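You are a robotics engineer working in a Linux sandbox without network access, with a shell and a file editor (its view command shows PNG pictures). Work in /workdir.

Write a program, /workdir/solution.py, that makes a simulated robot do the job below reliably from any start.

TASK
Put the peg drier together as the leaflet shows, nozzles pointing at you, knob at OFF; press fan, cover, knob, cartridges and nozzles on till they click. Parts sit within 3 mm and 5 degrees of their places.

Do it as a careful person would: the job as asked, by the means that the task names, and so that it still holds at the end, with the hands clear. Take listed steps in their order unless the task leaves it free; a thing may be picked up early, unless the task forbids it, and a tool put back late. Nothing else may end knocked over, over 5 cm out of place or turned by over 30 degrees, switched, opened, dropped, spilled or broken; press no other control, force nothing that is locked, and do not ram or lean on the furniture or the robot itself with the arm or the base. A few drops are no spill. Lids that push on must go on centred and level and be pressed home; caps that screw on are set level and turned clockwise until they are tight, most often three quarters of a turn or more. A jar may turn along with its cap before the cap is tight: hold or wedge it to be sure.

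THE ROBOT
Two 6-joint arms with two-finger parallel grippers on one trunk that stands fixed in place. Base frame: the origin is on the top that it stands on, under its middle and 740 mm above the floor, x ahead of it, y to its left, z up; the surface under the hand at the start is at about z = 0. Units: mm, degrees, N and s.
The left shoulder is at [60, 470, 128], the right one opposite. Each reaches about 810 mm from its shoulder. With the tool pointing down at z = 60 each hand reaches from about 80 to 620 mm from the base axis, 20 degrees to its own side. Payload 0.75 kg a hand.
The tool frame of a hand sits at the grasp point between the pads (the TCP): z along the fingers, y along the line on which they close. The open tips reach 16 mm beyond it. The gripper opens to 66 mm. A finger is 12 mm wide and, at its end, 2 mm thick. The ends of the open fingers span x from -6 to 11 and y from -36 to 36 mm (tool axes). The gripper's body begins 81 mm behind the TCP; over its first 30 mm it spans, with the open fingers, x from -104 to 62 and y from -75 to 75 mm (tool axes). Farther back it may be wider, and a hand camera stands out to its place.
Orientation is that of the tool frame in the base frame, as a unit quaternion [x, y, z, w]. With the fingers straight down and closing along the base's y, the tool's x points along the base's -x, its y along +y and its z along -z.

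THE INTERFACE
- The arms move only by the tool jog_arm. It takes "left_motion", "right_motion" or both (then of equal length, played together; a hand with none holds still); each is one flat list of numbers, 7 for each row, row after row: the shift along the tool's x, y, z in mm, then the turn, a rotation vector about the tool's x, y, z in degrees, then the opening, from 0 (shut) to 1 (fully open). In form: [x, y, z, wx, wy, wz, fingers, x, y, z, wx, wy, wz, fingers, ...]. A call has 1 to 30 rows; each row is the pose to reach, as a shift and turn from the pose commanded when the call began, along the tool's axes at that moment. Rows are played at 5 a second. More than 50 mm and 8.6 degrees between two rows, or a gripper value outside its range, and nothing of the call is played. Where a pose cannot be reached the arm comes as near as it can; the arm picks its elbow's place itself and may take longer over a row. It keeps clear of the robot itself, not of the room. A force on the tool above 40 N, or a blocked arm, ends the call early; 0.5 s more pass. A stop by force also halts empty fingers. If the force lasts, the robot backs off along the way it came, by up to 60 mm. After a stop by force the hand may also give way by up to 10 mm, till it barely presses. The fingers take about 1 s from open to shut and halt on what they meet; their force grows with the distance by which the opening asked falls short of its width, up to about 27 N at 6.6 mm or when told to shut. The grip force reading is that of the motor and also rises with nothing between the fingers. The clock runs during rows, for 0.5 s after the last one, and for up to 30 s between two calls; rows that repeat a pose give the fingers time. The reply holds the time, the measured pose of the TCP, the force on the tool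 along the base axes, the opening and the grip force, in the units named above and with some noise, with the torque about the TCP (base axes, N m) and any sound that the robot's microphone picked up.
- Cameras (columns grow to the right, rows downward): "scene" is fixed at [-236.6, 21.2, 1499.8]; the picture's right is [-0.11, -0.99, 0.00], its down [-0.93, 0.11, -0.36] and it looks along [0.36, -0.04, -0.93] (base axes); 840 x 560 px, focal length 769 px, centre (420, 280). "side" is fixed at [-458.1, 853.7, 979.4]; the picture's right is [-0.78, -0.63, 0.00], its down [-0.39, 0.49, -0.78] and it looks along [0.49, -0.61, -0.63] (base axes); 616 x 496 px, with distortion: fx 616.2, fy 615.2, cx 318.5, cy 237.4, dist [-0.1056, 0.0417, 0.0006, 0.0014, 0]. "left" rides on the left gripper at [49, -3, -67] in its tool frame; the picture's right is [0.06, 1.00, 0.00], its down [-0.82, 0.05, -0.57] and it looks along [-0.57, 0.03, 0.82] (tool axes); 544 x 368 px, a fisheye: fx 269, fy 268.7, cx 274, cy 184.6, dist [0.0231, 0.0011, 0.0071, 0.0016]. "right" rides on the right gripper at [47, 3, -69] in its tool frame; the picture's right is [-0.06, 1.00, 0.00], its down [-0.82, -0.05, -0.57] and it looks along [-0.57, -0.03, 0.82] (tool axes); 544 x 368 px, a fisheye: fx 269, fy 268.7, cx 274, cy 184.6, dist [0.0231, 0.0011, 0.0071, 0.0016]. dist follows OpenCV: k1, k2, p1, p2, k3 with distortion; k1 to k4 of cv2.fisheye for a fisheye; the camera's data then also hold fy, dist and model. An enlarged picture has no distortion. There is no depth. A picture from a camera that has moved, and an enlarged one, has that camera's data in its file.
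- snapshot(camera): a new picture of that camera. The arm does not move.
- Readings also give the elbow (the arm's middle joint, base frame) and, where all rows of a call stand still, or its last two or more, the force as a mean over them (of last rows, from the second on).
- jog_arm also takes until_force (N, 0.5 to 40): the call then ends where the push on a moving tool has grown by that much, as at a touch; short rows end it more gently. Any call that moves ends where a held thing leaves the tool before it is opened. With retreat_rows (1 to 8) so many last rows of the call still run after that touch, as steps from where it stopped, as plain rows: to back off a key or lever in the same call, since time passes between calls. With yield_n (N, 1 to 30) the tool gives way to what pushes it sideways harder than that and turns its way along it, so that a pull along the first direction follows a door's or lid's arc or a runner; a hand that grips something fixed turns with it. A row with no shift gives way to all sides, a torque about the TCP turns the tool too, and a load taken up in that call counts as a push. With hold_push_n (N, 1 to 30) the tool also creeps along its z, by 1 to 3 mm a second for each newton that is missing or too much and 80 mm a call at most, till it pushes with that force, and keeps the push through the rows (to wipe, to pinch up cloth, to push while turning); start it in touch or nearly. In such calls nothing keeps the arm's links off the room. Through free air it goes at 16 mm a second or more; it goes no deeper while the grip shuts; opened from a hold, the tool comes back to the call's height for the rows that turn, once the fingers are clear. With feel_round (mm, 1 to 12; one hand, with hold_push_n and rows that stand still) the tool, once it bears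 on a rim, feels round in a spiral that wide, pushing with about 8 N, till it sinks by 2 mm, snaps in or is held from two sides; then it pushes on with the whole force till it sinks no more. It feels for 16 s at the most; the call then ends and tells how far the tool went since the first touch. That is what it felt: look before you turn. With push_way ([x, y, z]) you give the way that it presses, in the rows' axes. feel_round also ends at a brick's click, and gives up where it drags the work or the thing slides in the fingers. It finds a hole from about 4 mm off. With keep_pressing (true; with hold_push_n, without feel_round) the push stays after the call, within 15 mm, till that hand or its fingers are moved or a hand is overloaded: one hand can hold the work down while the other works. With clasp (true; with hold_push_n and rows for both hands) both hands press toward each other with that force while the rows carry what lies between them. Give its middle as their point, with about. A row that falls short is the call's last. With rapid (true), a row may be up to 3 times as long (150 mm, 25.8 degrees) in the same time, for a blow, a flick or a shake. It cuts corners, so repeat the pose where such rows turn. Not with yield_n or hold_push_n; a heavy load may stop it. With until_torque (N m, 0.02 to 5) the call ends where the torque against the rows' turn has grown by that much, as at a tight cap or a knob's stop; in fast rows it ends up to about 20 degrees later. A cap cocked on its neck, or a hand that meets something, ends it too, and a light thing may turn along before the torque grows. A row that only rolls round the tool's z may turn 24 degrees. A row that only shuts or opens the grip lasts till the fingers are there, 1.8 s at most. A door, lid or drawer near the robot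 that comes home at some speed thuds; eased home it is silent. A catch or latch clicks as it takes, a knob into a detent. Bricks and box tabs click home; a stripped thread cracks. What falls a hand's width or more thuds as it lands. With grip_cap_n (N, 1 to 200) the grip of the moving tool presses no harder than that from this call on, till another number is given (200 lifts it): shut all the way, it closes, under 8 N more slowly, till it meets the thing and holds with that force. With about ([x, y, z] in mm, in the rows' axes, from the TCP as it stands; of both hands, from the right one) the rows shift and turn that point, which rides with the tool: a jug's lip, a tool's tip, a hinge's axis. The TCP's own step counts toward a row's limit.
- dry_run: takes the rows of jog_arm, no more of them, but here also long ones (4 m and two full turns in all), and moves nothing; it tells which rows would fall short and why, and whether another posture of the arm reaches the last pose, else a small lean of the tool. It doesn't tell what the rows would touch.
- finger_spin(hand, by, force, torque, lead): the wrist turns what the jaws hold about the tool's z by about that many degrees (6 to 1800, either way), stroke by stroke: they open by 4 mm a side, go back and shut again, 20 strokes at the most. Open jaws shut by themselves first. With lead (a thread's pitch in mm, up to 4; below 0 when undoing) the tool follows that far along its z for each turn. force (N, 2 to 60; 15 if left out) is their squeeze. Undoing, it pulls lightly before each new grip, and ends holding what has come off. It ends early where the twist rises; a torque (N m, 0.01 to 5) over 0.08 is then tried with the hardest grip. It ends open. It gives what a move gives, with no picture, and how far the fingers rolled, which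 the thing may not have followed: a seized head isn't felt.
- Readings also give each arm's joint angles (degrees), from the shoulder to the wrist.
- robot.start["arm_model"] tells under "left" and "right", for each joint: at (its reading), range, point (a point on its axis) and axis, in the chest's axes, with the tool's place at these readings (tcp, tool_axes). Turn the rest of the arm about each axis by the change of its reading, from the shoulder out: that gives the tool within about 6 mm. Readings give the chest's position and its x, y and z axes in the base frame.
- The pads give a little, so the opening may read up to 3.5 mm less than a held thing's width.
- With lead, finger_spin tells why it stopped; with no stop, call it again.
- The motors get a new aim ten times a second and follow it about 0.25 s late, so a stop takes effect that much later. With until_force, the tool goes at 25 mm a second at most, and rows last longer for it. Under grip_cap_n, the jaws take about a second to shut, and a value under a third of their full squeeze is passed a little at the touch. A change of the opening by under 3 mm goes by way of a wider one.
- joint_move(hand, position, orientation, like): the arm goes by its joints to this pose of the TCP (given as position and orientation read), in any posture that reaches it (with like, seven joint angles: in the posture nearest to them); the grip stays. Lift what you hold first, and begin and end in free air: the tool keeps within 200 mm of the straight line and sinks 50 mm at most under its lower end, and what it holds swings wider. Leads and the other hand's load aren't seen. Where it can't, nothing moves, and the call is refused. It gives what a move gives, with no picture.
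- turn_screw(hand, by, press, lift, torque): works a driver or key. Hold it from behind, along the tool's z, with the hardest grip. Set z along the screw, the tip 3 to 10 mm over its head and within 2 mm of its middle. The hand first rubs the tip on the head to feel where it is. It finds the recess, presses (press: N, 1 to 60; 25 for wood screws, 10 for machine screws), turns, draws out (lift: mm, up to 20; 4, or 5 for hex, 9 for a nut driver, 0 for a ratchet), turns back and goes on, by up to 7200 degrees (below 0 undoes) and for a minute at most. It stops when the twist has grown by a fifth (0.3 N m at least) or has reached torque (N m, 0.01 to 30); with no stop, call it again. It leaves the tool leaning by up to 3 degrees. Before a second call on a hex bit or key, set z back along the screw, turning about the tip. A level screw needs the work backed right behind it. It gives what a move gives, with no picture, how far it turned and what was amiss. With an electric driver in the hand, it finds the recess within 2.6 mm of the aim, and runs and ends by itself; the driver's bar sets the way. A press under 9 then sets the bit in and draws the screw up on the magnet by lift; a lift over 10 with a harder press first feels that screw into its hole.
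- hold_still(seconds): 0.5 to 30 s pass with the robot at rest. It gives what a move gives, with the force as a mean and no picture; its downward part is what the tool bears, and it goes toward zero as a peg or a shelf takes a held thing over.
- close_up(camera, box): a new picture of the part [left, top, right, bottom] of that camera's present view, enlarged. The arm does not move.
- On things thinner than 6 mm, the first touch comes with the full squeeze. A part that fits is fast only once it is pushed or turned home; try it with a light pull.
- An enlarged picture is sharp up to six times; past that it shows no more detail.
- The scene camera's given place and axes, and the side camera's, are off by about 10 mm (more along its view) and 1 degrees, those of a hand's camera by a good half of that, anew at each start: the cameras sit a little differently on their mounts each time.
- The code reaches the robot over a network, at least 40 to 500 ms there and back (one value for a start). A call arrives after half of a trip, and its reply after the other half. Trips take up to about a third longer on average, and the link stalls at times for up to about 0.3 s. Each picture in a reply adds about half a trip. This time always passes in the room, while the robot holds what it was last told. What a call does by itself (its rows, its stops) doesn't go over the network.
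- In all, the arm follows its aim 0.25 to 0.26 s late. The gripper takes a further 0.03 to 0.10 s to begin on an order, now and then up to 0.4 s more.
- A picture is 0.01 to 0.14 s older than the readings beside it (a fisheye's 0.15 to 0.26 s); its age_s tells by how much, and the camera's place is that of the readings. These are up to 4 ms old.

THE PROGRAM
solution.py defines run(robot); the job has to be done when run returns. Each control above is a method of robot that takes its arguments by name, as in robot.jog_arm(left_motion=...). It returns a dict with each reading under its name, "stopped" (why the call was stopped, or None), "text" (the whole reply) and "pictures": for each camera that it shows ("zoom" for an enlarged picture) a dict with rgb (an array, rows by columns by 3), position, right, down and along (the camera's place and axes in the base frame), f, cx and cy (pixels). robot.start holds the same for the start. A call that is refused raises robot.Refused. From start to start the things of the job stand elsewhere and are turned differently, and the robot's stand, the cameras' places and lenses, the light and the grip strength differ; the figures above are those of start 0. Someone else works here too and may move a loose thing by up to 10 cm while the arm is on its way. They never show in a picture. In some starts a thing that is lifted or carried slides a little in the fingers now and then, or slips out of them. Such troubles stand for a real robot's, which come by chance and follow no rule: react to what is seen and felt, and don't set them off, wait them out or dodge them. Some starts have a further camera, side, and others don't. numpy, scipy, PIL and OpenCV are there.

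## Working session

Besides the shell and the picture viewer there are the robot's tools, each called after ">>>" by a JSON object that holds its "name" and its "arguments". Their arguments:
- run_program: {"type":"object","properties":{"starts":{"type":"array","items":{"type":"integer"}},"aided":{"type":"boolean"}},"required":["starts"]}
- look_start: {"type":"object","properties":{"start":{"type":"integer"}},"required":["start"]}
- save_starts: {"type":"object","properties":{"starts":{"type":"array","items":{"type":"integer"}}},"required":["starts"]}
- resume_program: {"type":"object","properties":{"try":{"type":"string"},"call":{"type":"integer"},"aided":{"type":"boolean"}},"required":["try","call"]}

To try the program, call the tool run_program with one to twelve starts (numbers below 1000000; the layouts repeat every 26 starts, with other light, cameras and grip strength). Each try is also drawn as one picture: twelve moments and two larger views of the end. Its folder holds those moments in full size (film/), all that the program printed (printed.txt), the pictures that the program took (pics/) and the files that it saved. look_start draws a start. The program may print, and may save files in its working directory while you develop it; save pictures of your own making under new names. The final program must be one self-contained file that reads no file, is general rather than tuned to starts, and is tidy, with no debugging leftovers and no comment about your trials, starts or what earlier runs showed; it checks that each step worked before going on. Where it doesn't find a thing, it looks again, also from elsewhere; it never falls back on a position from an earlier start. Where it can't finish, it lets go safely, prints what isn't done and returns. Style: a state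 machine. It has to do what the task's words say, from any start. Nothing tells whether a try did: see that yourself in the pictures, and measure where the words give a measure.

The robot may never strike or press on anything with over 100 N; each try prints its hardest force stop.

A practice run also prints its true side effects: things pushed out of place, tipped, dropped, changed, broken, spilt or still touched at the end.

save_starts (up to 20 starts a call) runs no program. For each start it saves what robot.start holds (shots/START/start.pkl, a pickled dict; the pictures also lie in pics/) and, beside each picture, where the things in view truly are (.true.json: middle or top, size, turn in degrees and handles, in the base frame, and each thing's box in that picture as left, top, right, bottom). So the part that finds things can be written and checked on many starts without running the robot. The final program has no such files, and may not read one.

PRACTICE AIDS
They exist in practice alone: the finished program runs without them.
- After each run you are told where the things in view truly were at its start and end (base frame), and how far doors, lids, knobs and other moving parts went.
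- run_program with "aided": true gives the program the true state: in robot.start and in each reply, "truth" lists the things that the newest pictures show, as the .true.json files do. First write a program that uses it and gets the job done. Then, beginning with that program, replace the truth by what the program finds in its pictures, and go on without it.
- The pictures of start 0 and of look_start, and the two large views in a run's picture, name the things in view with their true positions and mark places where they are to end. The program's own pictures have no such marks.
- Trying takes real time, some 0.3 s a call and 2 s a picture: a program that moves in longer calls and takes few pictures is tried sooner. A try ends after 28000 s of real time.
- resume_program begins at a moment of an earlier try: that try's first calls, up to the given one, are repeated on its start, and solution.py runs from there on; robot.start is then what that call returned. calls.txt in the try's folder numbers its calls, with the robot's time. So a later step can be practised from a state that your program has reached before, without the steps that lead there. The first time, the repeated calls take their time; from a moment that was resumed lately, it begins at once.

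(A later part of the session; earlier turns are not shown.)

```bash
cd /workdir; cat src/h_job.py
```

```text
# ---------------------------------------------------------------- the job

UP = np.array([0, 0, 1.0])
PAD_POINT = np.array([0, 0, PAD])
MOST_SETBACKS = 40
MOST_MOVES = 90


class State(Enum):
    CALIBRATE = auto()
    SURVEY = auto()
    SEARCH = auto()
    PLAN = auto()
    TURN_BASE = auto()
    EXAMINE = auto()
    APPROACH = auto()
    PICK = auto()
    SET_DOWN = auto()
    LINE_UP = auto()
    ENTER = auto()
    PRESS = auto()
    CHECK = auto()
    RECOVER = auto()
    INSPECT = auto()
    GIVE_UP = auto()
    DONE = auto()


def halo(points, border):
    """The points, pushed out from their middle by a border."""
    return points + border * unit(points - (points.min(0) + points.max(0)) / 2)


def likeliest_offset(misses):
    """Where an opening most likely lies, given the offsets at which a part stood on its rim."""
    grid = np.array(list(product(np.arange(-3.6, 3.7, 0.3), repeat=2)))
    belief = np.exp(-norm(grid) / 0.8)
    for miss in misses:
        belief *= 1 - 0.92 * np.exp(-(norm(grid - miss) / 0.9) ** 4)
    return grid[(np.exp(-(norm(grid[:, None] - grid) / 0.8) ** 2) @ belief).argmax()]


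class Job:
    """The state machine: each state is the method of its name, and gives the next state."""

    def __init__(self, robot):
        self.robot, self.world = robot, World()
        self.arms = [Arm(robot, side) for side in SHOULDERS]
        self.planner = Planner(self.world, self.arms)
        self.rough_room = TRUNK + [CLUTTER]
        self.scene_error = np.eye(4)
        self.calibrated = False
        self.move, self.stroke, self.goal = NO_MOVE, None, None
        self.setbacks = self.moves = self.line_ups = self.searches = 0

    def run(self):
        state = State.CALIBRATE
        while state is not State.DONE:
            try:
                state = getattr(self, state.name.lower())()
            except (Setback, self.robot.Refused) as trouble:
                print(f"{state.name}: {trouble}")
                self.setbacks += 1
                state = State.RECOVER if self.setbacks < MOST_SETBACKS else State.GIVE_UP

    # -------- moving and looking

    def obstacles(self, arm):
        others = [solid for other in self.arms if other is not arm for solid in other.solids()]
        return (self.rough_room or self.world.obstacles()) + others

    def travel(self, arm, joints):
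        arm.travel(joints, self.obstacles(arm))

    def stow(self, but=None):
        for arm in sorted(self.arms, key=lambda arm: -arm.tool[Z, 3]):
            if arm is not but and np.abs(arm.joints - STOWED).max() > 5:
                self.travel(arm, STOWED)

    def overview(self):
        self.stow()
        view = scene_view(self.robot)
        view.pose, view.screens = self.scene_error @ view.pose, [solid for arm in self.arms for solid in arm.solids()]
        return view

    def look(self, arm, points, subject):
        """A picture from the hand's camera, in which all things but the subject may block the sight."""
        view = arm.look(points)
        view.screens += self.world.things([subject])
        if arm.held and arm.held is not subject:
            view.screens += arm.carried.solids()
        return view

    def sight(self, arm, thing):
        """Measures a resting part with the hand's camera; forgets it if it is not there."""
        view, model = self.look(arm, halo(thing.corners, 22), thing), thing.model
        guesses = [thing.pose]
        if view.pose[Z, Z] < -0.4:
            turns = turn(Z, np.arange(-16, 17, 8.0) if model.period or not thing.upright else [0])
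            guesses += search(view, model, shift(*thing.middle) @ turns @ shift(*-thing.middle) @ thing.pose, 20)[:1]
        pose, agreement = best_of(fit([view], model, guess, play_of(thing), 4, tries=6) for guess in guesses)
        if agreement < 0.55 or likeness(view, Thing(model, pose)) < 0.4:
            self.world.forget(thing)
            raise Setback(f"the {model.name} is not where it was")
        thing.pose, thing.examined = pose, True

    def measure_held(self, arm):
        """Measures how the part sits between the fingers."""
        model = arm.held.model
        if arm.opening < HOLDS[model].widths.min() - 8:
            raise Setback(f"the {model.name} slipped out")
        view = arm.look(halo(arm.carried.corners, 10))
        guess, pad = arm.carried.pose, arm.tool @ shift(z=PAD)
        pose, agreement = fit([view], model, guess, [3, 1, 3, 1.5, 6, 3], 4, pad)
        if agreement < 0.85:
            pose, agreement = best_of([(pose, agreement), fit([view], model, guess, [8, 1, 12, 2, 25, 6], 12, pad, 20)])
        if agreement < 0.5:
            raise Setback(f"the {model.name} does not show in the hand")
        arm.grasp = inv(arm.tool) @ pose

    def measure_base(self, arm, point):
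        """The base's pose as the hand's camera sees it round a point, with the view."""
        base = self.world.base
        view = self.look(arm, point + np.vstack([ring(115, base.pose[Z, 3] - point[Z]), ring(40)]), base)
        pivot = shift(point[X], point[Y], DECK)
        pose, agreement = fit([view], BASE, base.pose, [5, 5, 3, 0.4, 0.4, 1.5], 4, pivot)
        if agreement < 0.75:
            pose, agreement = best_of([(pose, agreement), fit([view], BASE, base.pose, [15, 15, 3, 0.4, 0.4, 5], 14, pivot, 15)])
        if agreement < 0.5:
            raise Setback("the base is not where it was")
        if norm(motion_of(inv(base.pose) @ pose) * [1, 1, 0, 0, 0, 2]) > 2.5:
            base.pose = level(pose, DECK)
        return pose, view

    def height(self):
        """How far the held part is above its seat."""
        return self.move.arm.carried.pose[Z, 3] - self.goal[Z, 3]

    def offset(self):
        """How far the held part is beside its seat."""
        return (place_of(self.move.arm.carried.pose) - place_of(self.goal))[:2]

    def tool_for(self, height, offset=(0, 0)):
        """The tool's pose that holds the part so far above and beside its goal."""
        return shift(*offset, height) @ self.goal @ inv(self.move.arm.grasp)

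    def let_go(self, arm):
        hold = HOLDS[arm.held.model]
        arm.relax()
        arm.set_grip(hold.opening)
        self.drop_claim(arm)
        arm.line(arm.tool @ shift(z=-hold.back), 9)

    def drop_claim(self, arm):
        arm.held, self.world.in_hand = None, None

    # -------- states: finding out

    def calibrate(self):
        """Finds the base, and corrects both arms and the scene camera by looking at it."""
        world, sightings = self.world, {}
        for arm in self.arms:
            arm.take_aim()
        view = self.overview()
        seen = find_base(view)
        world.base.pose = level(seen, DECK)
        world.find_fixtures(view)
        self.rough_room = TRUNK + [CLUTTER] + [solid.grown(25) for solid in world.walls() + world.leaflet.solids()]
        for arm in self.arms:
            self.stow(but=arm)
            for joints in calibration_postures(arm, place_of(world.base.pose), self.obstacles(arm)):
                self.travel(arm, joints)
                close = arm.look(world.base.corners)
                radius = 70 if len(sightings.get(arm, ())) < 2 else 30
                guess = search(close, BASE, world.base.pose @ turn(Z, np.arange(-10, 11, 2.0)), radius)[0]
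                pose, agreement = fit([close], BASE, guess, [20, 20, 20, 5, 5, 5], 10, tries=10)
                if agreement > 0.6:
                    sightings.setdefault(arm, []).append((arm.joints - arm.offsets, inv(close.pose) @ pose))
                    misfits = adjust(sightings, world.base)
        if min(len(sightings.get(arm, ())) for arm in self.arms) < 5 or np.sort(misfits)[-2] > 2.5:
            raise Setback("the sightings of the base do not agree")
        self.scene_error = world.base.pose @ inv(seen) @ self.scene_error
        self.calibrated = True
        return State.SURVEY

    def survey(self):
        """Finds everything from above."""
        world, view = self.world, self.overview()
        world.follow_base(view)
        if self.rough_room:
            world.find_fixtures(view)
        world.review(view)
        world.find_parts(view)
        return State.SEARCH

    def search(self):
        """Looks over the table with the hands' cameras for the parts that the scene camera does not show."""
        world = self.world
        self.rough_room = world.obstacles() + [CLUTTER]
        places = [place_of(world.base.pose)] + [np.array([x, y, 0.0]) for y in (-420, -140, 140, 420) for x in (130, 380, 590)]
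        for place in [thing.middle for thing in world.refuted[-1:]] + places:
            if not any(world.missing(model) > 0 for model in HOLDS):
                break
            for arm in sorted(self.arms, key=lambda arm: norm(place_of(arm.foot) - place)):
                self.stow(but=arm)
                postures, leans = viewpoints(arm, place, 400 - 40 * (self.searches % 3), self.obstacles(arm))
                if len(postures):
                    self.travel(arm, postures[(leans + 0.1 * norm(postures - arm.joints)).argmin()])
                    world.find_parts(arm.look(place + ring(230)))
                    break
        self.searches += 1
        self.rough_room = None
        return State.PLAN

    def plan(self):
        """Chooses what to do next."""
        world, self.moves, self.line_ups = self.world, self.moves + 1, 0
        step = next((step for step in world.steps if not all(seat.filled for seat in step)), None)
        if self.moves > MOST_MOVES:
            return State.GIVE_UP
        if world.in_hand:
            self.move = self.planner.put_away(self.move)
            return State.GIVE_UP if self.move is NO_MOVE else State.SET_DOWN
        if abs(wrap(yaw_of(world.base.pose) - FACING)) > (8 if self.stroke and not world.seated else 20):
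            move, self.stroke = self.planner.next_for_base()
            if move is None:
                return State.TURN_BASE
        elif step is None:
            return State.INSPECT
        else:
            move = self.planner.next_move(step)
        if move is NO_MOVE:
            self.setbacks += MOST_SETBACKS // 8
            raise Setback(f"no {step[0].model.name} can be brought to its place")
        self.move = move
        self.stow(but=move.arm)
        return State.APPROACH if move.thing.upright or move.thing.examined else State.EXAMINE

    def examine(self):
        """Finds out from two sides how a part lies."""
        arm, thing, views = self.move.arm, self.move.thing, []
        postures = viewpoints(arm, thing.middle, 190 + thing.model.radius, self.obstacles(arm), 15)[0]
        ways, last = unit(place_of(arm.tool_at(postures) @ arm.camera) - thing.middle), UP
        for apart in (0.0, 0.6) if len(postures) else ():
            chosen = (200 * np.abs(norm(ways - last) - apart) + 0.2 * norm(postures - arm.joints)).argmin()
            self.travel(arm, postures[chosen])
            views, last = views + [self.look(arm, thing.middle + ring(thing.model.radius + 45), thing)], ways[chosen]
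        if views:
            guesses = [thing] + [guess for view in views for _, guess in
                                 self.world.explanations(view, thing.model, view.pixels(thing.middle), [])]
            pose, agreement = best_of(fit(views, thing.model, guess.pose, [8, 8, 6, 6, 6, 10], 4, tries=2) for guess in guesses)
            if agreement < 0.45:
                self.world.forget(thing)
                raise Setback(f"the {thing.model.name} is not where it was")
            thing.pose = squared(thing.model, pose)
        thing.examined = True
        return State.PLAN

    # -------- states: handling

    def turn_base(self):
        """Sets the shut fingers of both hands in two sockets, and takes the base along its path."""
        path, tools = self.stroke
        for arm in self.arms:
            self.stow(but=arm) if arm is self.arms[0] else None
            arm.set_grip(0)
            self.travel(arm, arm.solve(tools[arm][0]))
            error = self.measure_base(arm, place_of(tools[arm][1]))[0] @ inv(path[0])
            if norm(place_of(error @ tools[arm][1]) - place_of(tools[arm][1])) > 20:
                raise Setback("the base is not where it was")
            arm.line(shift(z=22) @ error @ tools[arm][1], 10)
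            arm.settle(shift(z=16) @ error @ tools[arm][1], PAD_POINT, UP, 1.0)
            arm.ease(error @ tools[arm][1], PAD_POINT)
            if arm.miss(error @ tools[arm][1], PAD_POINT)[Z] > 4:
                raise Setback("the fingers missed the socket")
        postures = {arm: arm.solve(tools[arm][2:-1]) for arm in self.arms}
        count = len(path) - 1
        for rows in np.array_split(np.arange(count), 1 + count // 4) + [[count - 1]] * 2:
            jog_together({arm: postures[arm][rows] + arm.command - arm.joints for arm in self.arms})
        self.world.base.pose = path[-1]
        for arm in self.arms:
            arm.relax()
        for arm in self.arms:
            arm.line(shift(z=50) @ arm.tool, 8)
        return State.SURVEY

    def approach(self):
        """Brings the open hand before the part and looks at it."""
        arm, thing = self.move.arm, self.move.thing
        hold, planned = HOLDS[thing.model], thing.pose
        arm.grip = hold.opening / FULL_OPENING
        self.travel(arm, arm.solve(planned @ hold.grasps[self.move.choice] @ shift(z=-hold.back)))
        self.sight(arm, thing)
        return State.PICK if norm(motion_of(inv(planned) @ thing.pose)) < 12 else State.PLAN

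    def pick(self):
        arm, thing, choice = self.move.arm, self.move.thing, self.move.choice
        hold = HOLDS[thing.model]
        tool = thing.pose @ hold.grasps[choice]
        self.planner.failures.append((arm, tool))
        arm.line(tool @ shift(z=-35), 10)
        arm.settle(tool @ shift(z=-25), PAD_POINT, tool[:3, Z], 1.0)
        arm.settle(tool, PAD_POINT, tool[:3, Z], 2.0)
        arm.set_grip(0)
        if abs(arm.opening + 1.5 - hold.widths[choice[1]]) > 4:
            thing.examined = False
            raise Setback(f"the fingers did not shut on the {thing.model.name}")
        pad = shift(z=PAD)
        slip = motion_of(inv(arm.tool @ pad) @ tool @ pad) * [1, 0, 1, 0, 1, np.isfinite(hold.widths).all()]
        arm.grasp = pad @ pose_of(slip) @ inv(pad) @ inv(hold.grasps[choice])
        arm.held = self.world.in_hand = thing
        self.world.loose.remove(thing)
        arm.line(shift(z=45) @ arm.tool, 8)
        self.planner.failures.pop()
        return State.LINE_UP if self.move.seat else State.SET_DOWN

    def set_down(self):
        arm, thing, self.goal = self.move.arm, self.move.thing, self.move.goal
        self.planner.failures.append((arm, self.tool_for(0)))
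        self.travel(arm, arm.solve(self.tool_for(40)))
        self.measure_held(arm)
        arm.line(self.tool_for(14), 9)
        for height in (5, -4):
            arm.ease(self.tool_for(height), place_of(arm.grasp), step=3)
        thing.pose = shift(*self.offset()) @ self.goal
        self.world.loose.append(thing)
        self.let_go(arm)
        self.sight(arm, thing)
        self.planner.failures.pop()
        return State.PLAN

    def line_up(self):
        """Holds the part beside its seat and measures the one against the other."""
        arm, seat, world = self.move.arm, self.move.seat, self.world
        self.goal, self.line_ups = world.base.pose @ self.move.goal, self.line_ups + 1
        if self.line_ups == 1:
            self.planner.failures.append((arm, self.tool_for(0)))
        if self.line_ups > 3:
            raise Setback(f"the {seat.model.name} does not go home")
        self.travel(arm, self.peek(arm, seat))
        self.measure_held(arm)
        base, view = self.measure_base(arm, place_of(self.goal) + seat.entry * UP)
        self.goal = base @ self.move.goal
        if seat.model is NOZZLE:
            upright = base @ shift(*place_of(seat.pose)[:2], -20)
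            view.screens = arm.fingers() + arm.carried.solids()
            leaning, agreement = fit([view], TUBE, upright, [0.5, 0.5, 1, 1.2, 1.2, 0.1], 5, upright)
            if agreement < 0.5:
                raise Setback("the tube is not in its socket")
            self.goal = leaning @ inv(upright) @ self.goal
        arm.line(self.tool_for(seat.entry + 22), 10)
        return State.ENTER

    def peek(self, arm, seat):
        """A posture over the seat, so far aside that the camera sees past the part."""
        offsets = np.vstack([ring(distance, count=12)[:, :2] for distance in (20, 35, 50)] + [(0, 0)])
        tools = np.array([self.tool_for(seat.entry + 30, offset) for offset in offsets])
        joints = arm.solve(tools)
        joints, tools, offsets = (each[slack(joints) > -2] for each in (joints, tools, offsets))
        if not len(joints):
            raise Setback(f"the {arm.side} arm cannot reach the seat")
        gaps = arm.gaps(joints, self.obstacles(arm), load=arm.load(), limit=12)
        rim = carry(self.goal, ring(16, seat.entry))
        blocking = [solid.at(inv(arm.tool)) for solid in arm.fingers() + arm.carried.solids()]
        shown = [arm.sees(carry(inv(tool), rim), blocking).mean() for tool in tools]
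        return joints[(gaps / 6 + shown - norm(offsets) / 150).argmax()]

    def enter(self):
        """Lowers the part into the seat's opening, trying beside it where it stands on the rim."""
        arm, entry, misses = self.move.arm, self.move.seat.entry, []
        point, arm.clicked = place_of(arm.grasp), False
        for _ in range(3 + 3 * self.line_ups):
            offset = likeliest_offset(misses)
            arm.ease(self.tool_for(entry + 12, offset), point)
            arm.settle(self.tool_for(entry + 4, offset), point, UP, 0.35)
            arm.ease(self.tool_for(entry - 6, offset), point, step=3)
            if self.height() < entry - 3:
                return State.PRESS
            misses.append(self.offset())
        arm.line(self.tool_for(entry + 30), 8)
        return State.LINE_UP

    def press(self):
        """Pushes the part down, harder where it does not give, till it clicks or is home."""
        arm, seat, force = self.move.arm, self.move.seat, 3
        point = place_of(arm.grasp)
        while force < 30 and not arm.clicked:
            before = self.height()
            arm.press(self.tool_for(max(before - 7, 0), self.offset()), point, force)
            if before - self.height() < 1.5:
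                if not seat.clicks and self.height() < 2.5:
                    return State.CHECK
                force += 6
        if not arm.clicked:
            arm.press(self.tool_for(self.height(), self.offset()), point, -10)
            if self.height() > 2.5:
                arm.line(self.tool_for(seat.entry + 30, self.offset()), 6)
                return State.LINE_UP
        return State.CHECK

    def check(self):
        """Lets go of the part and measures how it sits."""
        arm, thing, seat = self.move.arm, self.move.thing, self.move.seat
        seat.filled = True
        self.let_go(arm)
        seat.filled = False
        home = self.measure_base(arm, place_of(self.goal))[0] @ self.move.goal
        view = self.look(arm, halo(carry(home, seat.model.corners), 14), None)
        play = 3.0 if seat.model is NOZZLE else 0.7
        thing.pose, agreement = fit([view], seat.model, home, [play, play, 6, 2, 2, 4], 4, home, 8)
        error = motion_of(inv(home) @ thing.pose)
        sits = agreement > 0.5 and abs(error[Z]) < 2.5 and norm(error[3:5]) < 4
        seat.filled = bool(arm.clicked or sits)
        if not seat.filled:
            self.world.loose.append(thing)
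            raise Setback(f"the {seat.model.name} does not sit in its place")
        self.planner.failures.pop()
        return State.PLAN

    # -------- states: recovering and ending

    def recover(self):
        """Takes each hand back from whatever it touches."""
        for arm in self.arms:
            arm.relax()
            if arm.held and arm.opening < HOLDS[arm.held.model].widths.min() - 8:
                self.drop_claim(arm)
            if not arm.held and arm.grip == 0 and arm.opening > 5:
                arm.set_grip(arm.opening + 15)
            if not self.rough_room:
                arm.back_off(self.obstacles(arm))
        return State.SURVEY if self.calibrated else State.CALIBRATE

    def inspect(self):
        """Takes the hands clear."""
        self.stow()
        print("The drier is put together.")
        return State.DONE

    def give_up(self):
        """Sets down what is held, takes the hands clear and tells what is not done."""
        for action in (self.recover, self.free_hand, self.stow):
            with suppress(Setback, self.robot.Refused):
                action()
        print("Not done:", ", ".join(seat.model.name for seat in self.world.seats if not seat.filled) or "turning the base")
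        return State.DONE

    def free_hand(self):
        if self.world.in_hand:
            self.move = self.planner.put_away(self.move)
            if self.move is not NO_MOVE:
                self.set_down()


def run(robot):
    Job(robot).run()
```

```bash
cd /workdir; cat src/e_survey.py
```

```text
# ---------------------------------------------------------------- finding things

TRUNK = [lathe((30, 0), (30, 620)), block((-200, 60), (-105, 105), (590, 760))]
FEET = [lathe((58, 0), (58, 30))] + [
    solid.at(shift(x, y)) for x, y, _ in SHOULDERS.values()
    for solid in (lathe((105, 0), (105, 22)), lathe((80, 0), (80, 175)), block((-200, 0), (-50, 50), (0, 75)))]
FLOOR = block((-900, 1500), (-1200, 1500), (-60, -2))
WALLS = [block((400, 900), (-1200, 1500), (0, 1500)), block((-1200, 900), (-1000, -600), (0, 1500)),
         block((-900, 900), (640, 1500), (0, 300))]
CLUTTER = block((-300, 900), (-900, 1500), (-60, 170))


def find_fixture(view, model, place, yaws, radius):
    """The pose of a large thing that stands within a radius of the place, turned by one of the angles."""
    coarse = view.part(np.array([(0, 0), view.size]), 0, 1 / 3)
    guesses = search(view, model, shift(*place) @ turn(Z, yaws), radius, view.screens)[:4]
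    pose, agreement = best_of(fit([coarse], model, guess, [10, 10, 0.3, 0.2, 0.2, 2], 8, tries=2) for guess in guesses)
    if agreement < 0.35:
        raise Setback(f"the {model.name} was not found")
    return level(pose, place[Z])


def find_base(view):
    """The base's pose as the view shows it; the white labels round the knob's pin tell its front."""
    guess = find_fixture(view, BASE, (320, 0, DECK), np.arange(0, 180, 3.0), 300)
    spots = np.vstack([LABELS + step for step in product(range(-6, 7, 2), range(-4, 5, 2), [0])])
    guess = max(guess @ turn(Z, np.array([0, 180])),
                key=lambda pose: sample(view.channel("bright"), view.pixels(carry(pose, spots))[None]).mean())
    return fit([view], BASE, guess, [10, 10, 20, 0.3, 0.3, 3], 4)[0]


def clues(view, shade):
    """The pixels that may belong to a part which shows in this shade."""
    if shade in HUES:
        return view.channel(shade) > 0.15
    slope = norm(np.dstack(np.gradient(view.channel("bright"))))
    return cv2.morphologyEx(np.uint8(slope > 0.03), cv2.MORPH_CLOSE, np.ones((9, 9))) & view.known > 0


def likeness(view, thing):
    """How far the picture shows a part's outline, and its colour within, from 0 to 1."""
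    points = outline(view, thing.model, thing.pose)[0]
    inside = view.silhouette(thing.solids()) & (view.known > 0)
    if not (len(points) and inside.any()):
        return 0.0
    shown = np.mean(view.shows(points) & ~view.hidden(points, view.screens, 1.5))
    if thing.model.shade in HUES:
        coloured = clues(view, thing.model.shade)[inside]
    else:
        coloured = (view.rgb[inside].mean(1) > 0.6) == (thing.model is TUBE)
    return np.sqrt(shown) * min(1.0, coloured.mean() / 0.6)


def play_of(thing, rise=1.5):
    """How far a resting part may be off a guess, along and about upright axes."""
    if thing.upright:
        return [8, 8, rise, 0.4, 0.4, 10 if thing.model.period else 0.1]
    return [8, 8, rise, 4, 4, 10]


def squared(model, pose):
    """The pose of a round part that lies or leans, spun so that its y axis is level."""
    if model.period or tilt_of(pose) < 10:
        return pose
    return pose @ turn(Z, np.degrees(np.arctan2(-pose[Z, Y], -pose[Z, X])))


class World:
    """What stands where."""

    def __init__(self):
        self.table, self.leaflet, self.rack, self.base = (Thing(model, None) for model in (TABLE, LEAFLET, RACK, BASE))
        self.steps, self.loose, self.refuted, self.in_hand = leaflet_steps(), [], [], None
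        self.seats = [seat for step in self.steps for seat in step]

    def at_seat(self, seat):
        return Thing(seat.model, self.base.pose @ seat.pose)

    @property
    def seated(self):
        return [self.at_seat(seat) for seat in self.seats if seat.filled]

    def missing(self, model):
        wanted = sum(seat.model is model and not seat.filled for seat in self.seats)
        return wanted - sum(thing.model is model for thing in filter(None, [*self.loose, self.in_hand]))

    def forget(self, thing):
        self.loose.remove(thing)
        self.refuted.append(thing)

    def walls(self):
        return [wall.at(self.table.pose) for wall in WALLS]

    def fixtures(self):
        return self.walls() + TRUNK + FEET + solids_of([self.leaflet, self.rack])

    def things(self, without=()):
        return solids_of(thing for thing in [self.base] + self.loose + self.seated if thing not in without)

    def obstacles(self, without=()):
        return [FLOOR] + self.fixtures() + self.things(without)

    def find_fixtures(self, view):
        arms = view.screens
        self.leaflet.pose = find_fixture(view, LEAFLET, (520, 0, 0), np.arange(-120, -59, 2.0), 200)
        self.rack.pose = find_fixture(view, RACK, (400, -300, 0), np.arange(0, 360, 4.0), 300)
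        view.screens = arms + self.leaflet.solids() + FEET
        self.table.pose = find_fixture(view, TABLE, (320, -25, 0), np.arange(-3, 3.1, 0.5), 150)
        view.screens = arms

    def follow_base(self, view):
        """Finds the base anew unless it still stands where it stood."""
        arms = view.screens
        view.screens = arms + solids_of(self.seated)
        pose, agreement = fit([view], BASE, self.base.pose, [5, 5, 0.3, 0.1, 0.1, 2], 5)
        view.screens = arms
        if agreement < 0.5:
            self.base.pose = level(find_base(view), DECK)
        elif norm(motion_of(inv(self.base.pose) @ pose)) > 3:
            self.base.pose = level(pose, DECK)

    def review(self, view):
        """Keeps only those loose parts that a hand's camera has seen, and that the view shows or hides."""
        arms, kept = view.screens, []
        for thing in (thing for thing in self.loose if thing.examined):
            view.screens = arms + TRUNK + self.leaflet.solids() + FEET + self.things([thing, self.base])
            near = view.part(view.pixels(thing.corners).clip(0, view.size), 30)
            points = carry(thing.pose, thing.model.beads[:, :3])
            pose, agreement = fit([near], thing.model, thing.pose, [4, 4, 0.3, 0.3, 0.3, 2], 6)
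            hidden = np.mean(near.hidden(points, near.screens, 10) | ~near.shows(points)) > 0.5
            if hidden or agreement * likeness(near, Thing(thing.model, pose)) > 0.4:
                kept.append(thing)
        self.loose, view.screens = kept, arms

    def floor_at(self, place):
        """The height of what a part would stand on there."""
        tops = [solid for solid in self.rack.solids()[:2] + self.base.solids()[:1]
                if solid.heights(np.append(place[:2], solid.high[Z] - 3)).max() < 0]
        return max([solid.high[Z] for solid in tops], default=0.0)

    def onto_floor(self, view, model, pose):
        """The pose slid along the line of sight till the part rests on what is under it."""
        middle, corners = carry(pose, [model.middle])[0], carry(pose, model.corners)
        lowest = corners[:, Z].min()
        foot = corners[corners[:, Z] < lowest + 3].mean(0)
        for floor in (DECK, 32, 8, 0):
            slide = view.point_at(view.pixels(middle), floor + middle[Z] - lowest) - middle
            if floor == 0 or abs(self.floor_at(foot + slide) - floor) < 3:
                return shift(*slide) @ pose

    def explanations(self, view, model, pixel, blanks):
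        """Yields the ways in which a part of this kind could rest at the pixel, each after its merit."""
        for index, rest in enumerate(model.rests):
            turns = turn(Z, np.arange(0, 360 if index else model.period + 1e-6, np.clip(500 / model.radius, 6, 15)))
            place = view.point_at(pixel, carry(rest, [model.middle])[0, Z])
            for guess in search(view, model, shift(*place[:2]) @ turns @ rest, model.radius + 8, blanks)[:3]:
                thing = Thing(model, search(view, model, self.onto_floor(view, model, guess)[None], 12, blanks)[0])
                near = view.part(view.pixels(thing.corners).clip(0, view.size), 30, 0.75)
                thing.pose, agreement = fit([near], model, thing.pose, play_of(thing, 6), 3, tries=2)
                merit = agreement * likeness(near, thing) * (1 if index == 0 else 0.9 if model.height > 35 else 0.6)
                thing.pose = squared(model, self.onto_floor(view, model, thing.pose))
                doubts = sum(other.model is model and norm(other.middle - thing.middle) < 12 for other in self.refuted)
                yield merit * 0.75 ** doubts, thing

    def find_parts(self, view):
        """Looks for the parts that are not yet accounted for, and adds them to the loose ones."""
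        room = view.silhouette([block((-390, 390), (-588, 588), (-1, 0)).at(self.table.pose)])
        scale = view.scale_at(view.point_at(view.size / 2, 0))
        arms, size = view.screens, int(16 / scale) | 1
        for shade, anywhere in [(hue, True) for hue in ("teal", "green", "red", "orange")] + [("any", False), ("any", True)]:
            known = solids_of(self.loose + self.seated)
            backdrop = self.leaflet.solids() + arms + FEET * (shade == "any")
            backdrop += [] if anywhere else solids_of([self.base, self.rack])
            mask = clues(view, shade) & room & ~view.silhouette(backdrop + known, 5 / scale)
            for _ in range(16):
                models = [model for model in HOLDS if model.shade == shade and self.missing(model) > 0]
                _, density, _, pixel = cv2.minMaxLoc(cv2.blur(np.float32(mask), (size, size)))
                if density < 0.3 or not models:
                    break
                view.screens = arms + known
                options = [option for model in models for option in self.explanations(view, model, pixel, known)]
                merit, thing = max(options, key=lambda option: option[0])
                if merit > 0.45:
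                    self.loose.append(thing)
                    known += thing.solids()
                    mask &= ~view.silhouette(thing.solids(), 6 / scale)
                else:
                    mask &= cv2.circle(np.ones(mask.shape, np.uint8), pixel, int(22 / scale), 0, -1) > 0
        view.screens = arms
```

```bash
cd /workdir; cat src/f_plan.py; cat dev/harness.py; cat dev/brief.py dev/pecks.py build.py
```

```text
# ---------------------------------------------------------------- planning

HEADINGS = np.arange(0, 360, 15.0)
LEANS = (-90, -75, -60, -48, -35, -25, -12, 0, 12, 25, 35, 48, 60, 75, 90)
FACING = -90.0


class Hold:
    """The ways to grip one kind of part: a row for each place of the pads and lean, a column for each heading.

    `widths` gives the part's width between the pads at the headings that suit it, or at any.
    """

    def __init__(self, model, places, widths, best_lean=0.0):
        self.model = model
        rows = np.array([(*place, lean, rank) for rank, place in enumerate(places) for lean in LEANS])
        aside, height, self.leans, rank = rows.T[..., None]
        self.grasps = turn(Z, HEADINGS) @ shift(aside, 0, height) @ turn(Y, 180 + self.leans) @ shift(z=-PAD)
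        self.widths = np.array([widths.get(heading % 180, widths.get("any", np.inf)) for heading in HEADINGS])
        self.opening = min(max(widths.values()) + 15, FULL_OPENING)
        self.back = max(60, model.height - height.min() + 30)
        self.costs = np.minimum(((self.leans - best_lean) / 30) ** 2, 3) + rank.clip(0, 1) + np.where(np.isinf(self.widths), np.inf, 0)
        beads = np.vstack([hand_beads(self.opening), [48, 0, -68, 30]])
        way_in = self.grasps[:, :, None] @ shift(z=np.array([0, -15, -30, -50]))
        self.costs[clearance(carry(way_in, beads[:, :3]), beads[:, 3], model.solids, 10).min(2) < 2.5] = np.inf

    def turned(self, costs, angle):
        """The costs of the grasps once the part is turned by the angle."""
        return np.roll(costs, -round(angle / 15), axis=1)

    def over_turns(self, costs):
        """The least cost of each grasp over the turns that leave the part looking the same, and that turn."""
        angles = np.arange(0, 360, self.model.period or 15)
        options = np.array([self.turned(costs, angle) for angle in angles])
        return options.min(0), angles[options.argmin(0)]


HOLDS = {hold.model: hold for hold in (
    Hold(FAN, [(0, 23)], {"any": 14}),
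    Hold(FILTER, [(0, 18)], {"any": 51}),
    Hold(COVER, [(0, 16)], {"any": 59}),
    Hold(CARTRIDGE, [(0, 28)], {90: 18, 0: 30}),
    Hold(KNOB, [(0, 11)], {"any": 32}),
    Hold(TRAY, [(0, 10), (25, 10), (-25, 10)], {90: 58}),
    Hold(TUBE, [(0, 120), (0, 85), (0, 50)], {"any": 30}, -10),
    Hold(NOZZLE, [(0, 25)], {"any": 34}, -10),
)}


@dataclass
class Move:
    """One arm takes a part, with one of its Hold's grasps, to a pose on the table or in a seat."""
    cost: float
    arm: Arm = None
    thing: Thing = None
    choice: tuple = None
    goal: np.ndarray = None
    seat: Seat = None


NO_MOVE = Move(np.inf)


def cheapest(moves):
    return min([NO_MOVE, *moves], key=lambda move: move.cost)


def least(costs):
    """The least of the costs, and its row and column."""
    return costs.min(), np.unravel_index(costs.argmin(), costs.shape)


def strain(joints):
    """A cost for postures near a joint's limit or at full stretch."""
    return np.where(slack(joints) > 0, 4 / (slack(joints).clip(0) + 2) + (joints[..., 2] < 35), np.inf)


def viewpoints(arm, target, distance, solids, room=25):
    """Clear postures from which the hand's camera sees the target, above the fingers, at that distance."""
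    lean, heading, spin = np.array([(0, 0, spin) for spin in range(0, 360, 30)]
                                   + list(product((16, 32, 45), range(0, 360, 45), range(0, 360, 30)))).T
    sights = shift(*target) @ turn(Z, heading) @ turn(Y, 180 + lean) @ turn(Z, spin) @ shift(z=-distance)
    joints = arm.solve(sights @ inv(arm.camera @ turn(X, 12)))
    good = slack(joints) > 5
    if good.any():
        good[good] = arm.gaps(joints[good], solids, load=arm.load()) > room
    return joints[good], lean[good]


class Planner:
    """Chooses which arm takes which part where, and how the base is turned."""

    def __init__(self, world, arms):
        self.world, self.arms = world, arms
        self.failures = []

    def costs(self, arm, model, pose, solids, lift=40.0, among=True):
        """For each grasp of a part at this pose, how awkward it is to reach, leave and lift from there."""
        hold = HOLDS[model]
        tools = pose @ hold.grasps
        joints = arm.solve(np.stack([tools, tools @ shift(z=-25), tools @ shift(z=-hold.back), shift(z=lift) @ tools], 2))
        costs = strain(joints).max(2)
        costs[(np.ptp(joints, axis=2).max(-1) > 60) | ~np.asarray(among)] = np.inf
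        possible = np.isfinite(costs)
        if possible.any():
            gaps = arm.gaps(joints[possible], solids, hold.opening, limit=16).min(1)
            costs[possible] += np.where(gaps > 1.5, 16 / gaps.clip(1) - 1, np.inf)
        for tool in (tool for failed, tool in self.failures if failed is arm):
            apart = motion_of(inv(tool) @ tools.reshape(-1, 4, 4)).reshape(*costs.shape, 6)
            costs += 6 * np.exp(-(norm(apart) / 40) ** 2)
        return costs

    def pick_costs(self, arm, thing, without=()):
        own = HOLDS[thing.model].costs
        return own + self.costs(arm, thing.model, thing.pose, self.world.obstacles([thing, *without]), among=np.isfinite(own))

    def seat_costs(self, arm, seat, solids):
        hold, well = HOLDS[seat.model], 9 * (seat.model is FAN)
        pose = shift(z=well) @ self.world.at_seat(seat).pose
        return hold.over_turns(self.costs(arm, seat.model, pose, solids, seat.entry + 30) + (hold.leans / 35) ** 4)

    def spots(self, model, arms, solids, count):
        """Roomy places on the table within the reach of all these arms, best first."""
        places = np.array(list(product(range(80, 600, 15), range(-570, 571, 15), [12.0])))
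        places = places[(np.abs(carry(inv(self.world.table.pose), places)[:, :2]) < (360, 540)).all(1)]
        costs = sum(((norm(places - place_of(arm.foot)) - 400) / 200) ** 6 for arm in arms)
        places, costs = places[costs < 14], costs[costs < 14]
        gaps = clearance(places[:, None], np.array([min(model.radius, 28)]), solids, 70)
        costs, chosen = costs + np.where(gaps > 8, 100 / gaps.clip(1), np.inf), []
        while len(chosen) < count and np.isfinite(costs).any():
            chosen += [shift(*places[costs.argmin(), :2])]
            costs[norm(places - places[costs.argmin()]) < 40] = np.inf
        return chosen

    def set_downs(self, arm, picks, onward=None, keep_out=(), without=()):
        """Yields moves that stand a part on the table; `picks` maps parts of one kind to their grasps' costs.

        `onward` is an arm that is to take the part from there, with the costs of its grasps at the seat.
        """
        picks = {thing: costs for thing, costs in picks.items() if np.isfinite(costs).any()}
        if not picks:
            return
        model = next(iter(picks)).model
        hold, arms = HOLDS[model], {arm, onward[0] if onward else arm}
        things = self.world.fixtures() + self.world.things([*without, *(picks if len(picks) == 1 else ())])
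        for spot in self.spots(model, arms, things + list(keep_out), 6):
            there = {each: self.costs(each, model, spot, things + [FLOOR]) for each in arms}
            gaps = clearance(carry(spot @ turn(Z, HEADINGS), model.beads[:, :3]), model.beads[:, 3],
                             things + list(keep_out), 40)
            for angle, gap in zip(HEADINGS[gaps > 6], gaps[gaps > 6]):
                later = (hold.costs + hold.turned(there[onward[0]], angle) + onward[1]).min() if onward else 0
                for thing, costs in picks.items():
                    cost, choice = least(costs + hold.turned(there[arm], angle))
                    yield Move(cost + later + 40 / gap, arm, thing, choice, spot @ turn(Z, angle))

    def lay_downs(self, arm, thing, picks, without=()):
        """Yields moves that lay a lying part where it is easier to stand up; `picks` are its grasps' costs."""
        model, hold = thing.model, HOLDS[thing.model]
        if thing.upright or not model.lies or np.isinf(picks).all():
            return
        rest = max(model.lies, key=lambda rest: rest[Z, :3] @ thing.pose[Z, :3])
        from_above = np.isfinite(hold.costs) & (tilt_of(rest @ hold.grasps) > 130)
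        things = self.world.fixtures() + self.world.things([thing, *without])
        for spot in self.spots(model, [arm], things, 4):
            standing = self.costs(arm, model, spot, things + [FLOOR]).min(1, keepdims=True)
            for pose in spot @ turn(Z, HEADINGS[::2]) @ rest:
                gap = clearance(carry(pose, model.beads[:, :3]), model.beads[:, 3], things, 40)
                if gap > 10:
                    there = self.costs(arm, model, pose, things + [FLOOR], among=from_above)
                    cost, choice = least(picks + there)
                    yield Move(cost + (hold.costs + there + standing).min() + 40 / gap, arm, thing, choice, pose)

    def toward(self, seat, without=()):
        """The best first move for filling a seat: straight there, or by way of the table."""
        things = [thing for thing in self.world.loose if thing.model is seat.model and thing not in without]
        picks = {arm: {thing: self.pick_costs(arm, thing, without) for thing in things} for arm in self.arms}
        places = {arm: self.seat_costs(arm, seat, self.world.obstacles(without)) for arm in self.arms}
        moves = []
        for arm, thing in product(self.arms, things):
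            cost, choice = least(picks[arm][thing] + places[arm][0])
            moves += [Move(cost - 3, arm, thing, choice, seat.pose @ turn(Z, places[arm][1][choice]), seat)]
        for arm, other in product(self.arms, repeat=2):
            floor = min([costs.min() for costs in picks[arm].values()], default=np.inf) + places[other][0].min()
            if floor + 3 < cheapest(moves).cost:
                moves += self.set_downs(arm, picks[arm], (other, places[other][0]), without=without)
        onward = min((costs + HOLDS[seat.model].costs).min() for costs, _ in places.values()) + 6
        for arm, thing in product(self.arms, things):
            if picks[arm][thing].min() + onward + 6 < cheapest(moves).cost:
                moves += [replace(move, cost=move.cost + onward)
                          for move in self.lay_downs(arm, thing, picks[arm][thing], without)]
        return cheapest(moves)

    def aside(self, thing, keep_out):
        """The best move that gets a part out of the way."""
        picks = {arm: self.pick_costs(arm, thing) for arm in self.arms}
        move = cheapest(move for arm in self.arms for move in self.set_downs(arm, {thing: picks[arm]}, keep_out=keep_out))
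        if move is NO_MOVE:
            return cheapest(move for arm in self.arms for move in self.lay_downs(arm, thing, picks[arm]))
        return move

    def put_away(self, move):
        """The best way to free a hand that is in the middle of a move."""
        picks = np.full(HOLDS[move.thing.model].costs.shape, np.inf)
        picks[move.choice] = 0
        best = cheapest(self.set_downs(move.arm, {move.thing: picks}))
        return cheapest(self.lay_downs(move.arm, move.thing, picks)) if best is NO_MOVE else best

    def hemmed_in(self, seat, step):
        """How hard a seat would be to reach if it were the last of its step."""
        others = solids_of(self.world.at_seat(other) for other in step if other is not seat)
        solids = self.world.obstacles(self.world.loose) + others
        return min((self.seat_costs(arm, seat, solids)[0] + HOLDS[seat.model].costs).min() for arm in self.arms)

    def next_move(self, step):
        """The next move of a step, which may be to shift a part that is in the way."""
        seats = [seat for seat in step if not seat.filled]
        if len(seats) > 1:
            seats.sort(key=lambda seat: -self.hemmed_in(seat, step))
        move = self.toward(seats[0])
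        if move is not NO_MOVE:
            return move
        wanted = [thing for thing in self.world.loose if thing.model is seats[0].model] + [self.world.at_seat(seats[0])]
        for thing in sorted(self.world.loose, key=lambda thing: min(norm(thing.middle - near.middle) for near in wanted)):
            if self.toward(seats[0], [thing]) is not NO_MOVE:
                keep_out = [lathe((130, 0), (130, 60)).at(level(near.pose, 0)) for near in wanted + [thing]]
                move = self.aside(thing, keep_out)
                if move is not NO_MOVE:
                    return move
        return cheapest(self.toward(seat) for seat in seats[1:])

    def base_paths(self):
        """Ways to slide the base to a free place and turn its front to the robot, best first.

        Each comes with the poses of its first stroke, the room it sweeps and the parts that stand there.
        """
        start, fixtures = self.world.base.pose, self.world.fixtures()
        rim = np.vstack([rectangle(0, 0, z, 162, 97, spacing=20)[:, :3] for z in (-50, -12)] + [BASE.solids[0].corners])
        needed, options = wrap(FACING - yaw_of(start)), []
        for x, y, angle in product(range(255, 346, 15), range(-60, 91, 15), {needed, needed - 360 * np.sign(needed)}):
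            if abs(angle) > 200:
                continue
            turns = np.linspace(0, angle, 2 + int(abs(angle) / 5))
            slides = np.linspace(place_of(start), (x, y, DECK), 6)
            path = np.vstack([shift(*slides.T), shift(x, y, DECK) @ turn(Z, turns[1:])]) @ turn(Z, yaw_of(start))
            gaps = clearance(carry(path, rim), np.zeros(1), fixtures, 15)
            if gaps.min() < min(gaps[0] - 1, 10) or gaps[5:].min() < 10:
                continue
            swept = [BASE.solids[0].at(pose) for pose in path]
            ahead = [thing for thing in self.world.loose
                     if clearance(carry(thing.pose, thing.model.beads[:, :3]), thing.model.beads[:, 3], swept, 20) < 10]
            first = path[:6 + np.sum(np.abs(turns[1:]) <= (abs(angle) / 2 if abs(angle) > 110 else 111))]
            cost = len(ahead) + np.hypot(x - 300, y + 10) / 50 + norm(slides[-1] - slides[0]) / 100 + abs(angle) / 100
            options += [(cost, first, swept, ahead)]
        return [option[1:] for option in sorted(options, key=lambda option: option[0])]

    def pin_paths(self, path):
        """Tool poses for both arms whose shut fingers, in opposite sockets, take the base along the path."""
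        lean, heading, spin = np.array([(0, 0, spin) for spin in range(0, 360, 30)]
                                       + list(product((12, 25), range(0, 360, 45), range(0, 360, 45)))).T
        hands = turn(Z, heading) @ turn(Y, 180 + lean) @ turn(Z, spin) @ shift(-3, 0, -12)
        solids, best = self.world.obstacles([self.world.base]), (np.inf, None)
        for socket in SOCKETS:
            total, tools, others = 0.0, {}, []
            for arm, way in zip(self.arms, (1, -1)):
                tips = carry(path, [(way * socket[X], way * socket[Y], 1)])[:, 0]
                options = shift(*np.vstack([tips[0] + (0, 0, 50), tips, tips[-1] + (0, 0, 50)]).T) @ hands[:, None]
                joints = arm.solve(options)
                costs = strain(joints).max(1) + (lean / 20) ** 2
                costs[np.abs(np.diff(joints, axis=1)).max((1, 2)) > 25] = np.inf
                possible = np.isfinite(costs)
                if not possible.any():
                    break
                gaps = np.min([arm.gaps(joints[possible, k], solids + (others[k] if others else []), 0)
                               for k in range(joints.shape[1])], 0)
                costs[possible] += np.where(gaps > 8, 60 / gaps.clip(1), np.inf)
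                total, tools[arm] = total + costs.min(), options[costs.argmin()]
                others = [arm.solids(posture) for posture in joints[costs.argmin()]] if np.isfinite(total) else []
            else:
                best = min(best, (total, tools), key=lambda entry: entry[0])
        return best[1]

    def next_for_base(self):
        """What to do next for turning the base: a move that clears a part away, or else the hands' paths."""
        for path, swept, ahead in self.base_paths()[:12]:
            move = cheapest(self.aside(thing, swept) for thing in ahead[:1]) if ahead else NO_MOVE
            for thing in ahead[1:]:
                move = self.aside(thing, swept) if move is NO_MOVE else move
            if move is not NO_MOVE:
                return move, None
            tools = None if ahead else self.pin_paths(path)
            if tools:
                return None, (path, tools)
        raise Setback("there is no way to turn the base")
# ===== development harness (not part of the final program)
import sys as _sys, pickle as _pk, time as _time, os as _os, traceback as _tb
_sys.path.insert(0,'/workdir/dev')
np.set_printoptions(linewidth=200,suppress=True,precision=1)
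class Logged:
    def __init__(s,robot): s._r=robot; s.start=robot.start; s.Refused=robot.Refused; s.n=0; s.last=robot.start; s.truth=robot.start.get('truth'); s.f=open('texts.txt','w'); s.t=0; s.pic=None
    def __getattr__(s,name):
        def call(**k):
            r=getattr(s._r,name)(**k); s.n+=1
            if 'left_position' in r: s.last=r; s.t=r['time_s']
            if r.get('truth'): s.truth=r['truth']
            e=extra(r)
            s.f.write(f"#{s.n} {name} {({a:(b if not a.endswith('_motion') else (len(b)//7,b[-7:])) for a,b in k.items()})}\n"+e+'\n'); s.f.flush()
            if name=='jog_arm' and '|' in e: note('   !',e[:300])
            return r
        return call
def extra(r): return ' | '.join(l for l in r['text'].split('\n') if l and not l.startswith(('left_','right_','chest','left joints','right joints','truth')))
_log=None
def note(*a):
    global _log
    _log=_log or open('log.txt','w'); print(*a,file=_log,flush=True)
NAMES={'peg drier base':BASE,'air filter':FILTER,'drip tray':TRAY,'riser tube':TUBE,'fan wheel':FAN,'filter cover':COVER,'timer knob':KNOB,'scent cartridge':CARTRIDGE,'air nozzle':NOZZLE}
def save_view(view,items,name):
    import dbg
    _os.makedirs('fits',exist_ok=True)
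    cv2.imwrite(f'fits/{name}.jpg',dbg.draw(view,items,text=name),[1,80])
    _pk.dump(dict(jpg=cv2.imencode('.jpg',(view.rgb*140).clip(0,255).astype('u1'),[1,97])[1],f=view.f,centre=view.centre,pose=view.pose,
                  screens=[(s.corners.astype('f4'),s.planes.astype('f4')) for s in view.screens if len(view.rgb)>600 or s.hides(view.eye,view.eye+600*unit(s.corners[:3]*.9+.1*s.corners.mean(0)-view.eye),0).any()],items=[(m.name,p) for m,p in items]),open(f'fits/{name}.pkl','wb'))
def _install(r):
    g=globals(); fit0=fit; play0=Arm.play; inner=[0]
    def fit1(views,model,pose,spread,reach,pivot=None,tries=5):
        out=fit0(views,model,pose,spread,reach,pivot,tries); caller=_sys._getframe(1)
        while caller.f_code.co_name=='<genexpr>' or caller.f_code.co_name=='best_of': caller=caller.f_back
        who=caller.f_code.co_name
        if who in ('sight','measure_held','measure_base','line_up','check','calibrate','examine','inspect','measure_seated','measure_tube'):
            inner[0]+=1; name=f'{r.n:04d}_{who}_{model.name}'; pv=shift(*carry(pose,[model.middle])[0]) if pivot is None else pivot
            if who!='examine' or out[1]>.6: note(f'    fit {name} a={out[1]:.2f}',motion_of(inv(pv)@out[0]@inv(pose)@pv))
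            v=views[-1]
            if out[1]>=getattr(v,'best',{}).get(name,0): v.best={**getattr(v,'best',{}),name:out[1]}; save_view(v,[(model,out[0])],name)
        return out
    g['fit']=fit1
    find0=World.find_parts
    def find1(w,view):
        find0(w,view); save_view(view,[(t.model,t.pose) for t in w.loose+[w.base]],f'{r.n:04d}_survey')
        note('    missing',[m.name for m in HOLDS for _ in range(w.missing(m))],'base',place_of(w.base.pose),yaw_of(w.base.pose).round(1))
    World.find_parts=find1
    def traced(name):
        f0=getattr(Arm,name)
        def f(arm,goal,point,*a,**k):
            try: return f0(arm,goal,point,*a,**k)
            finally: note(f'      {name}{a or ""} #{r.n} miss',arm.miss(goal,point),'rot',motion_of(inv(goal)@arm.tool)[3:],*(['h',JOB.height().round(1),'off',JOB.offset()] if arm.held and JOB.state in ('enter','press') else []),'F',np.array(r.last[arm.side+'_ft_force']).round(0))
        setattr(Arm,name,f)
    traced('ease'); traced('press')
    def state(name):
        f0=getattr(Job,name)
        def f(job):
            global JOB
            JOB=job; job.state=name; c=_time.process_time(); note(f'{name.upper()} #{r.n} t={r.t:.0f}')
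            try: return f0(job)
            except (Setback,r.Refused) as e: note('  SETBACK',e,f'#{r.n}'); raise
            finally:
                m=job.move
                if name=='plan' and m.arm: h=HOLDS[m.thing.model]; note('  ==',m.arm.side,m.thing.model.name,m.thing.middle.round(0),f'tilt {tilt_of(m.thing.pose):.0f} lean {h.leans[m.choice[0],0]} head {HEADINGS[m.choice[1]]} cost {m.cost:.1f}','seat' if m.seat else 'table',place_of(m.goal),f'cpu {_time.process_time()-c:.1f}')
                if name=='pick': note('    opening',m.arm.opening)
                if name in ('check','set_down','calibrate','survey') and r.truth:
                    P=job.world.base.pose if name in ('calibrate','survey') else job.goal; model=BASE if name in ('calibrate','survey') else m.thing.model
                    tb=[t for t in r.truth if NAMES.get(t['name']) is BASE]
                    for t in r.truth:
                        d=np.array(t['centre'])-carry(P,[model.middle])[0]
                        if NAMES.get(t['name']) is model and norm(d[:2])<40: note('    truth-goal',d,'yaw',wrap(t['yaw']-yaw_of(P)).round(1),'tilt',t['tilt'])
        setattr(Job,name,f)
    for s in State:
        if s is not State.DONE: state(s.name.lower())
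def run(robot):
    r=Logged(robot); _install(r); job=Job(r)
    try: job.run()
    except Exception: print(_tb.format_exc()[-900:])
    print(f'calls {r.n} t={r.t:.0f} cpu={_time.process_time():.0f} setbacks {job.setbacks}')
"""one line per move from log.txt"""
import sys,re
for d in sys.argv[1:]:
    print('##',d); out=[]; st=''
    for l in open(f'/workdir/runs/{d}/log.txt'):
        l=l.rstrip(); w=l.split()
        if l[0].isalpha():
            st=w[0]
            if st=='APPROACH': out.append(f"\n{w[1]} {cur}")
            if st=='ENTER': out.append(' E')
            if st=='PRESS': out.append(' P')
            if st in('TURN_BASE','EXAMINE','SURVEY'): out.append(' '+st[:4]+w[1])
        elif w[0]=='==': cur=f"{w[1][0].upper()} {w[2][:4]} L{w[w.index('lean')+1]} H{w[w.index('head')+1][:-2]} "+(re.sub(r'\s+',' ',l[l.index('seat'):l.index('cpu')]).replace('.','')[5:-1] if 'seat' in w else 'table')
        elif w[0]=='fit' and st!='CALIBRATE' and 'sight' not in w[1] and 'examine' not in w[1]: out.append(' '+w[1].split('_')[-2][0]+w[2][4:] if w[2][2]=='0' else ' '+w[1].split('_')[-2][0]+'99')
        elif w[0]=='SETBACK': out.append(' !!'+' '.join(w[1:])[:50])
        elif w[0].startswith('press'): out.append('.')
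        elif w[0]=='ease' and st=='ENTER': out.append(',')
        elif w[0]=='!' and 'heard' in l: out.append('<'+l.split('heard: ')[1][:5]+'>')
    print(''.join(re.sub(r',{6,}',lambda m:f',x{len(m[0])}',''.join(out))))
import sys,re,numpy as np
want=sys.argv[1]
for d in sys.argv[2:]:
    L=open(f'/workdir/runs/{d}/log.txt').read().split('\n'); st=''; cur=''
    for i,l in enumerate(L[:-1]):
        w=l.split()
        if l[0].isalpha(): st=w[0]
        if w[0]=='==': cur=w[2]; desc=f"{w[1][0].upper()} L{w[w.index('lean')+1]} H{w[w.index('head')+1][:-2]}"
        if cur!=want: continue
        if w[0]=='ENTER': print(f'\n{d[4:]} {w[1]} {desc}:',end=' ')
        if w[0]=='fit' and st=='LINE_UP' and 'held' in w[1]: held=l[l.index('['):]
        if st=='ENTER' and w[0]=='ease':
            g=[np.array(x.split(),float) for x in re.findall(r'\[([^\]]*)\]',l)]; h=float(w[w.index('h')+1]); goal=h-g[0][2]
            if goal<dict(tray=2,filter=2,tube=22,cover=14,knob=5,cartridge=9,fan=15,nozzle=13)[want]: print(f'({g[2][0]:.1f},{g[2][1]:.1f})h{h:.1f}',end=' ')
        if w[0]=='CHECK': p=L[i-1] if 'press' in L[i-1] else L[i-2]; print('=> ',re.sub(r'\s+',' ',p[p.find(' h '):p.find('F')]),end=' ')
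import sys,glob
src=''.join(open(f).read() for f in sorted(glob.glob('/workdir/src/*.py')))
open('/workdir/dev/lib.py','w').write(src)
if len(sys.argv)>1:
    if sys.argv[1]=='final': open('/workdir/solution.py','w').write(src)
    else: open('/workdir/solution.py','w').write(src+'\n\n'+open('/workdir/dev/harness.py').read()+'\n\n'+''.join(open(f'/workdir/dev/{a}.py').read() for a in sys.argv[1:] if a!='dev'))
```

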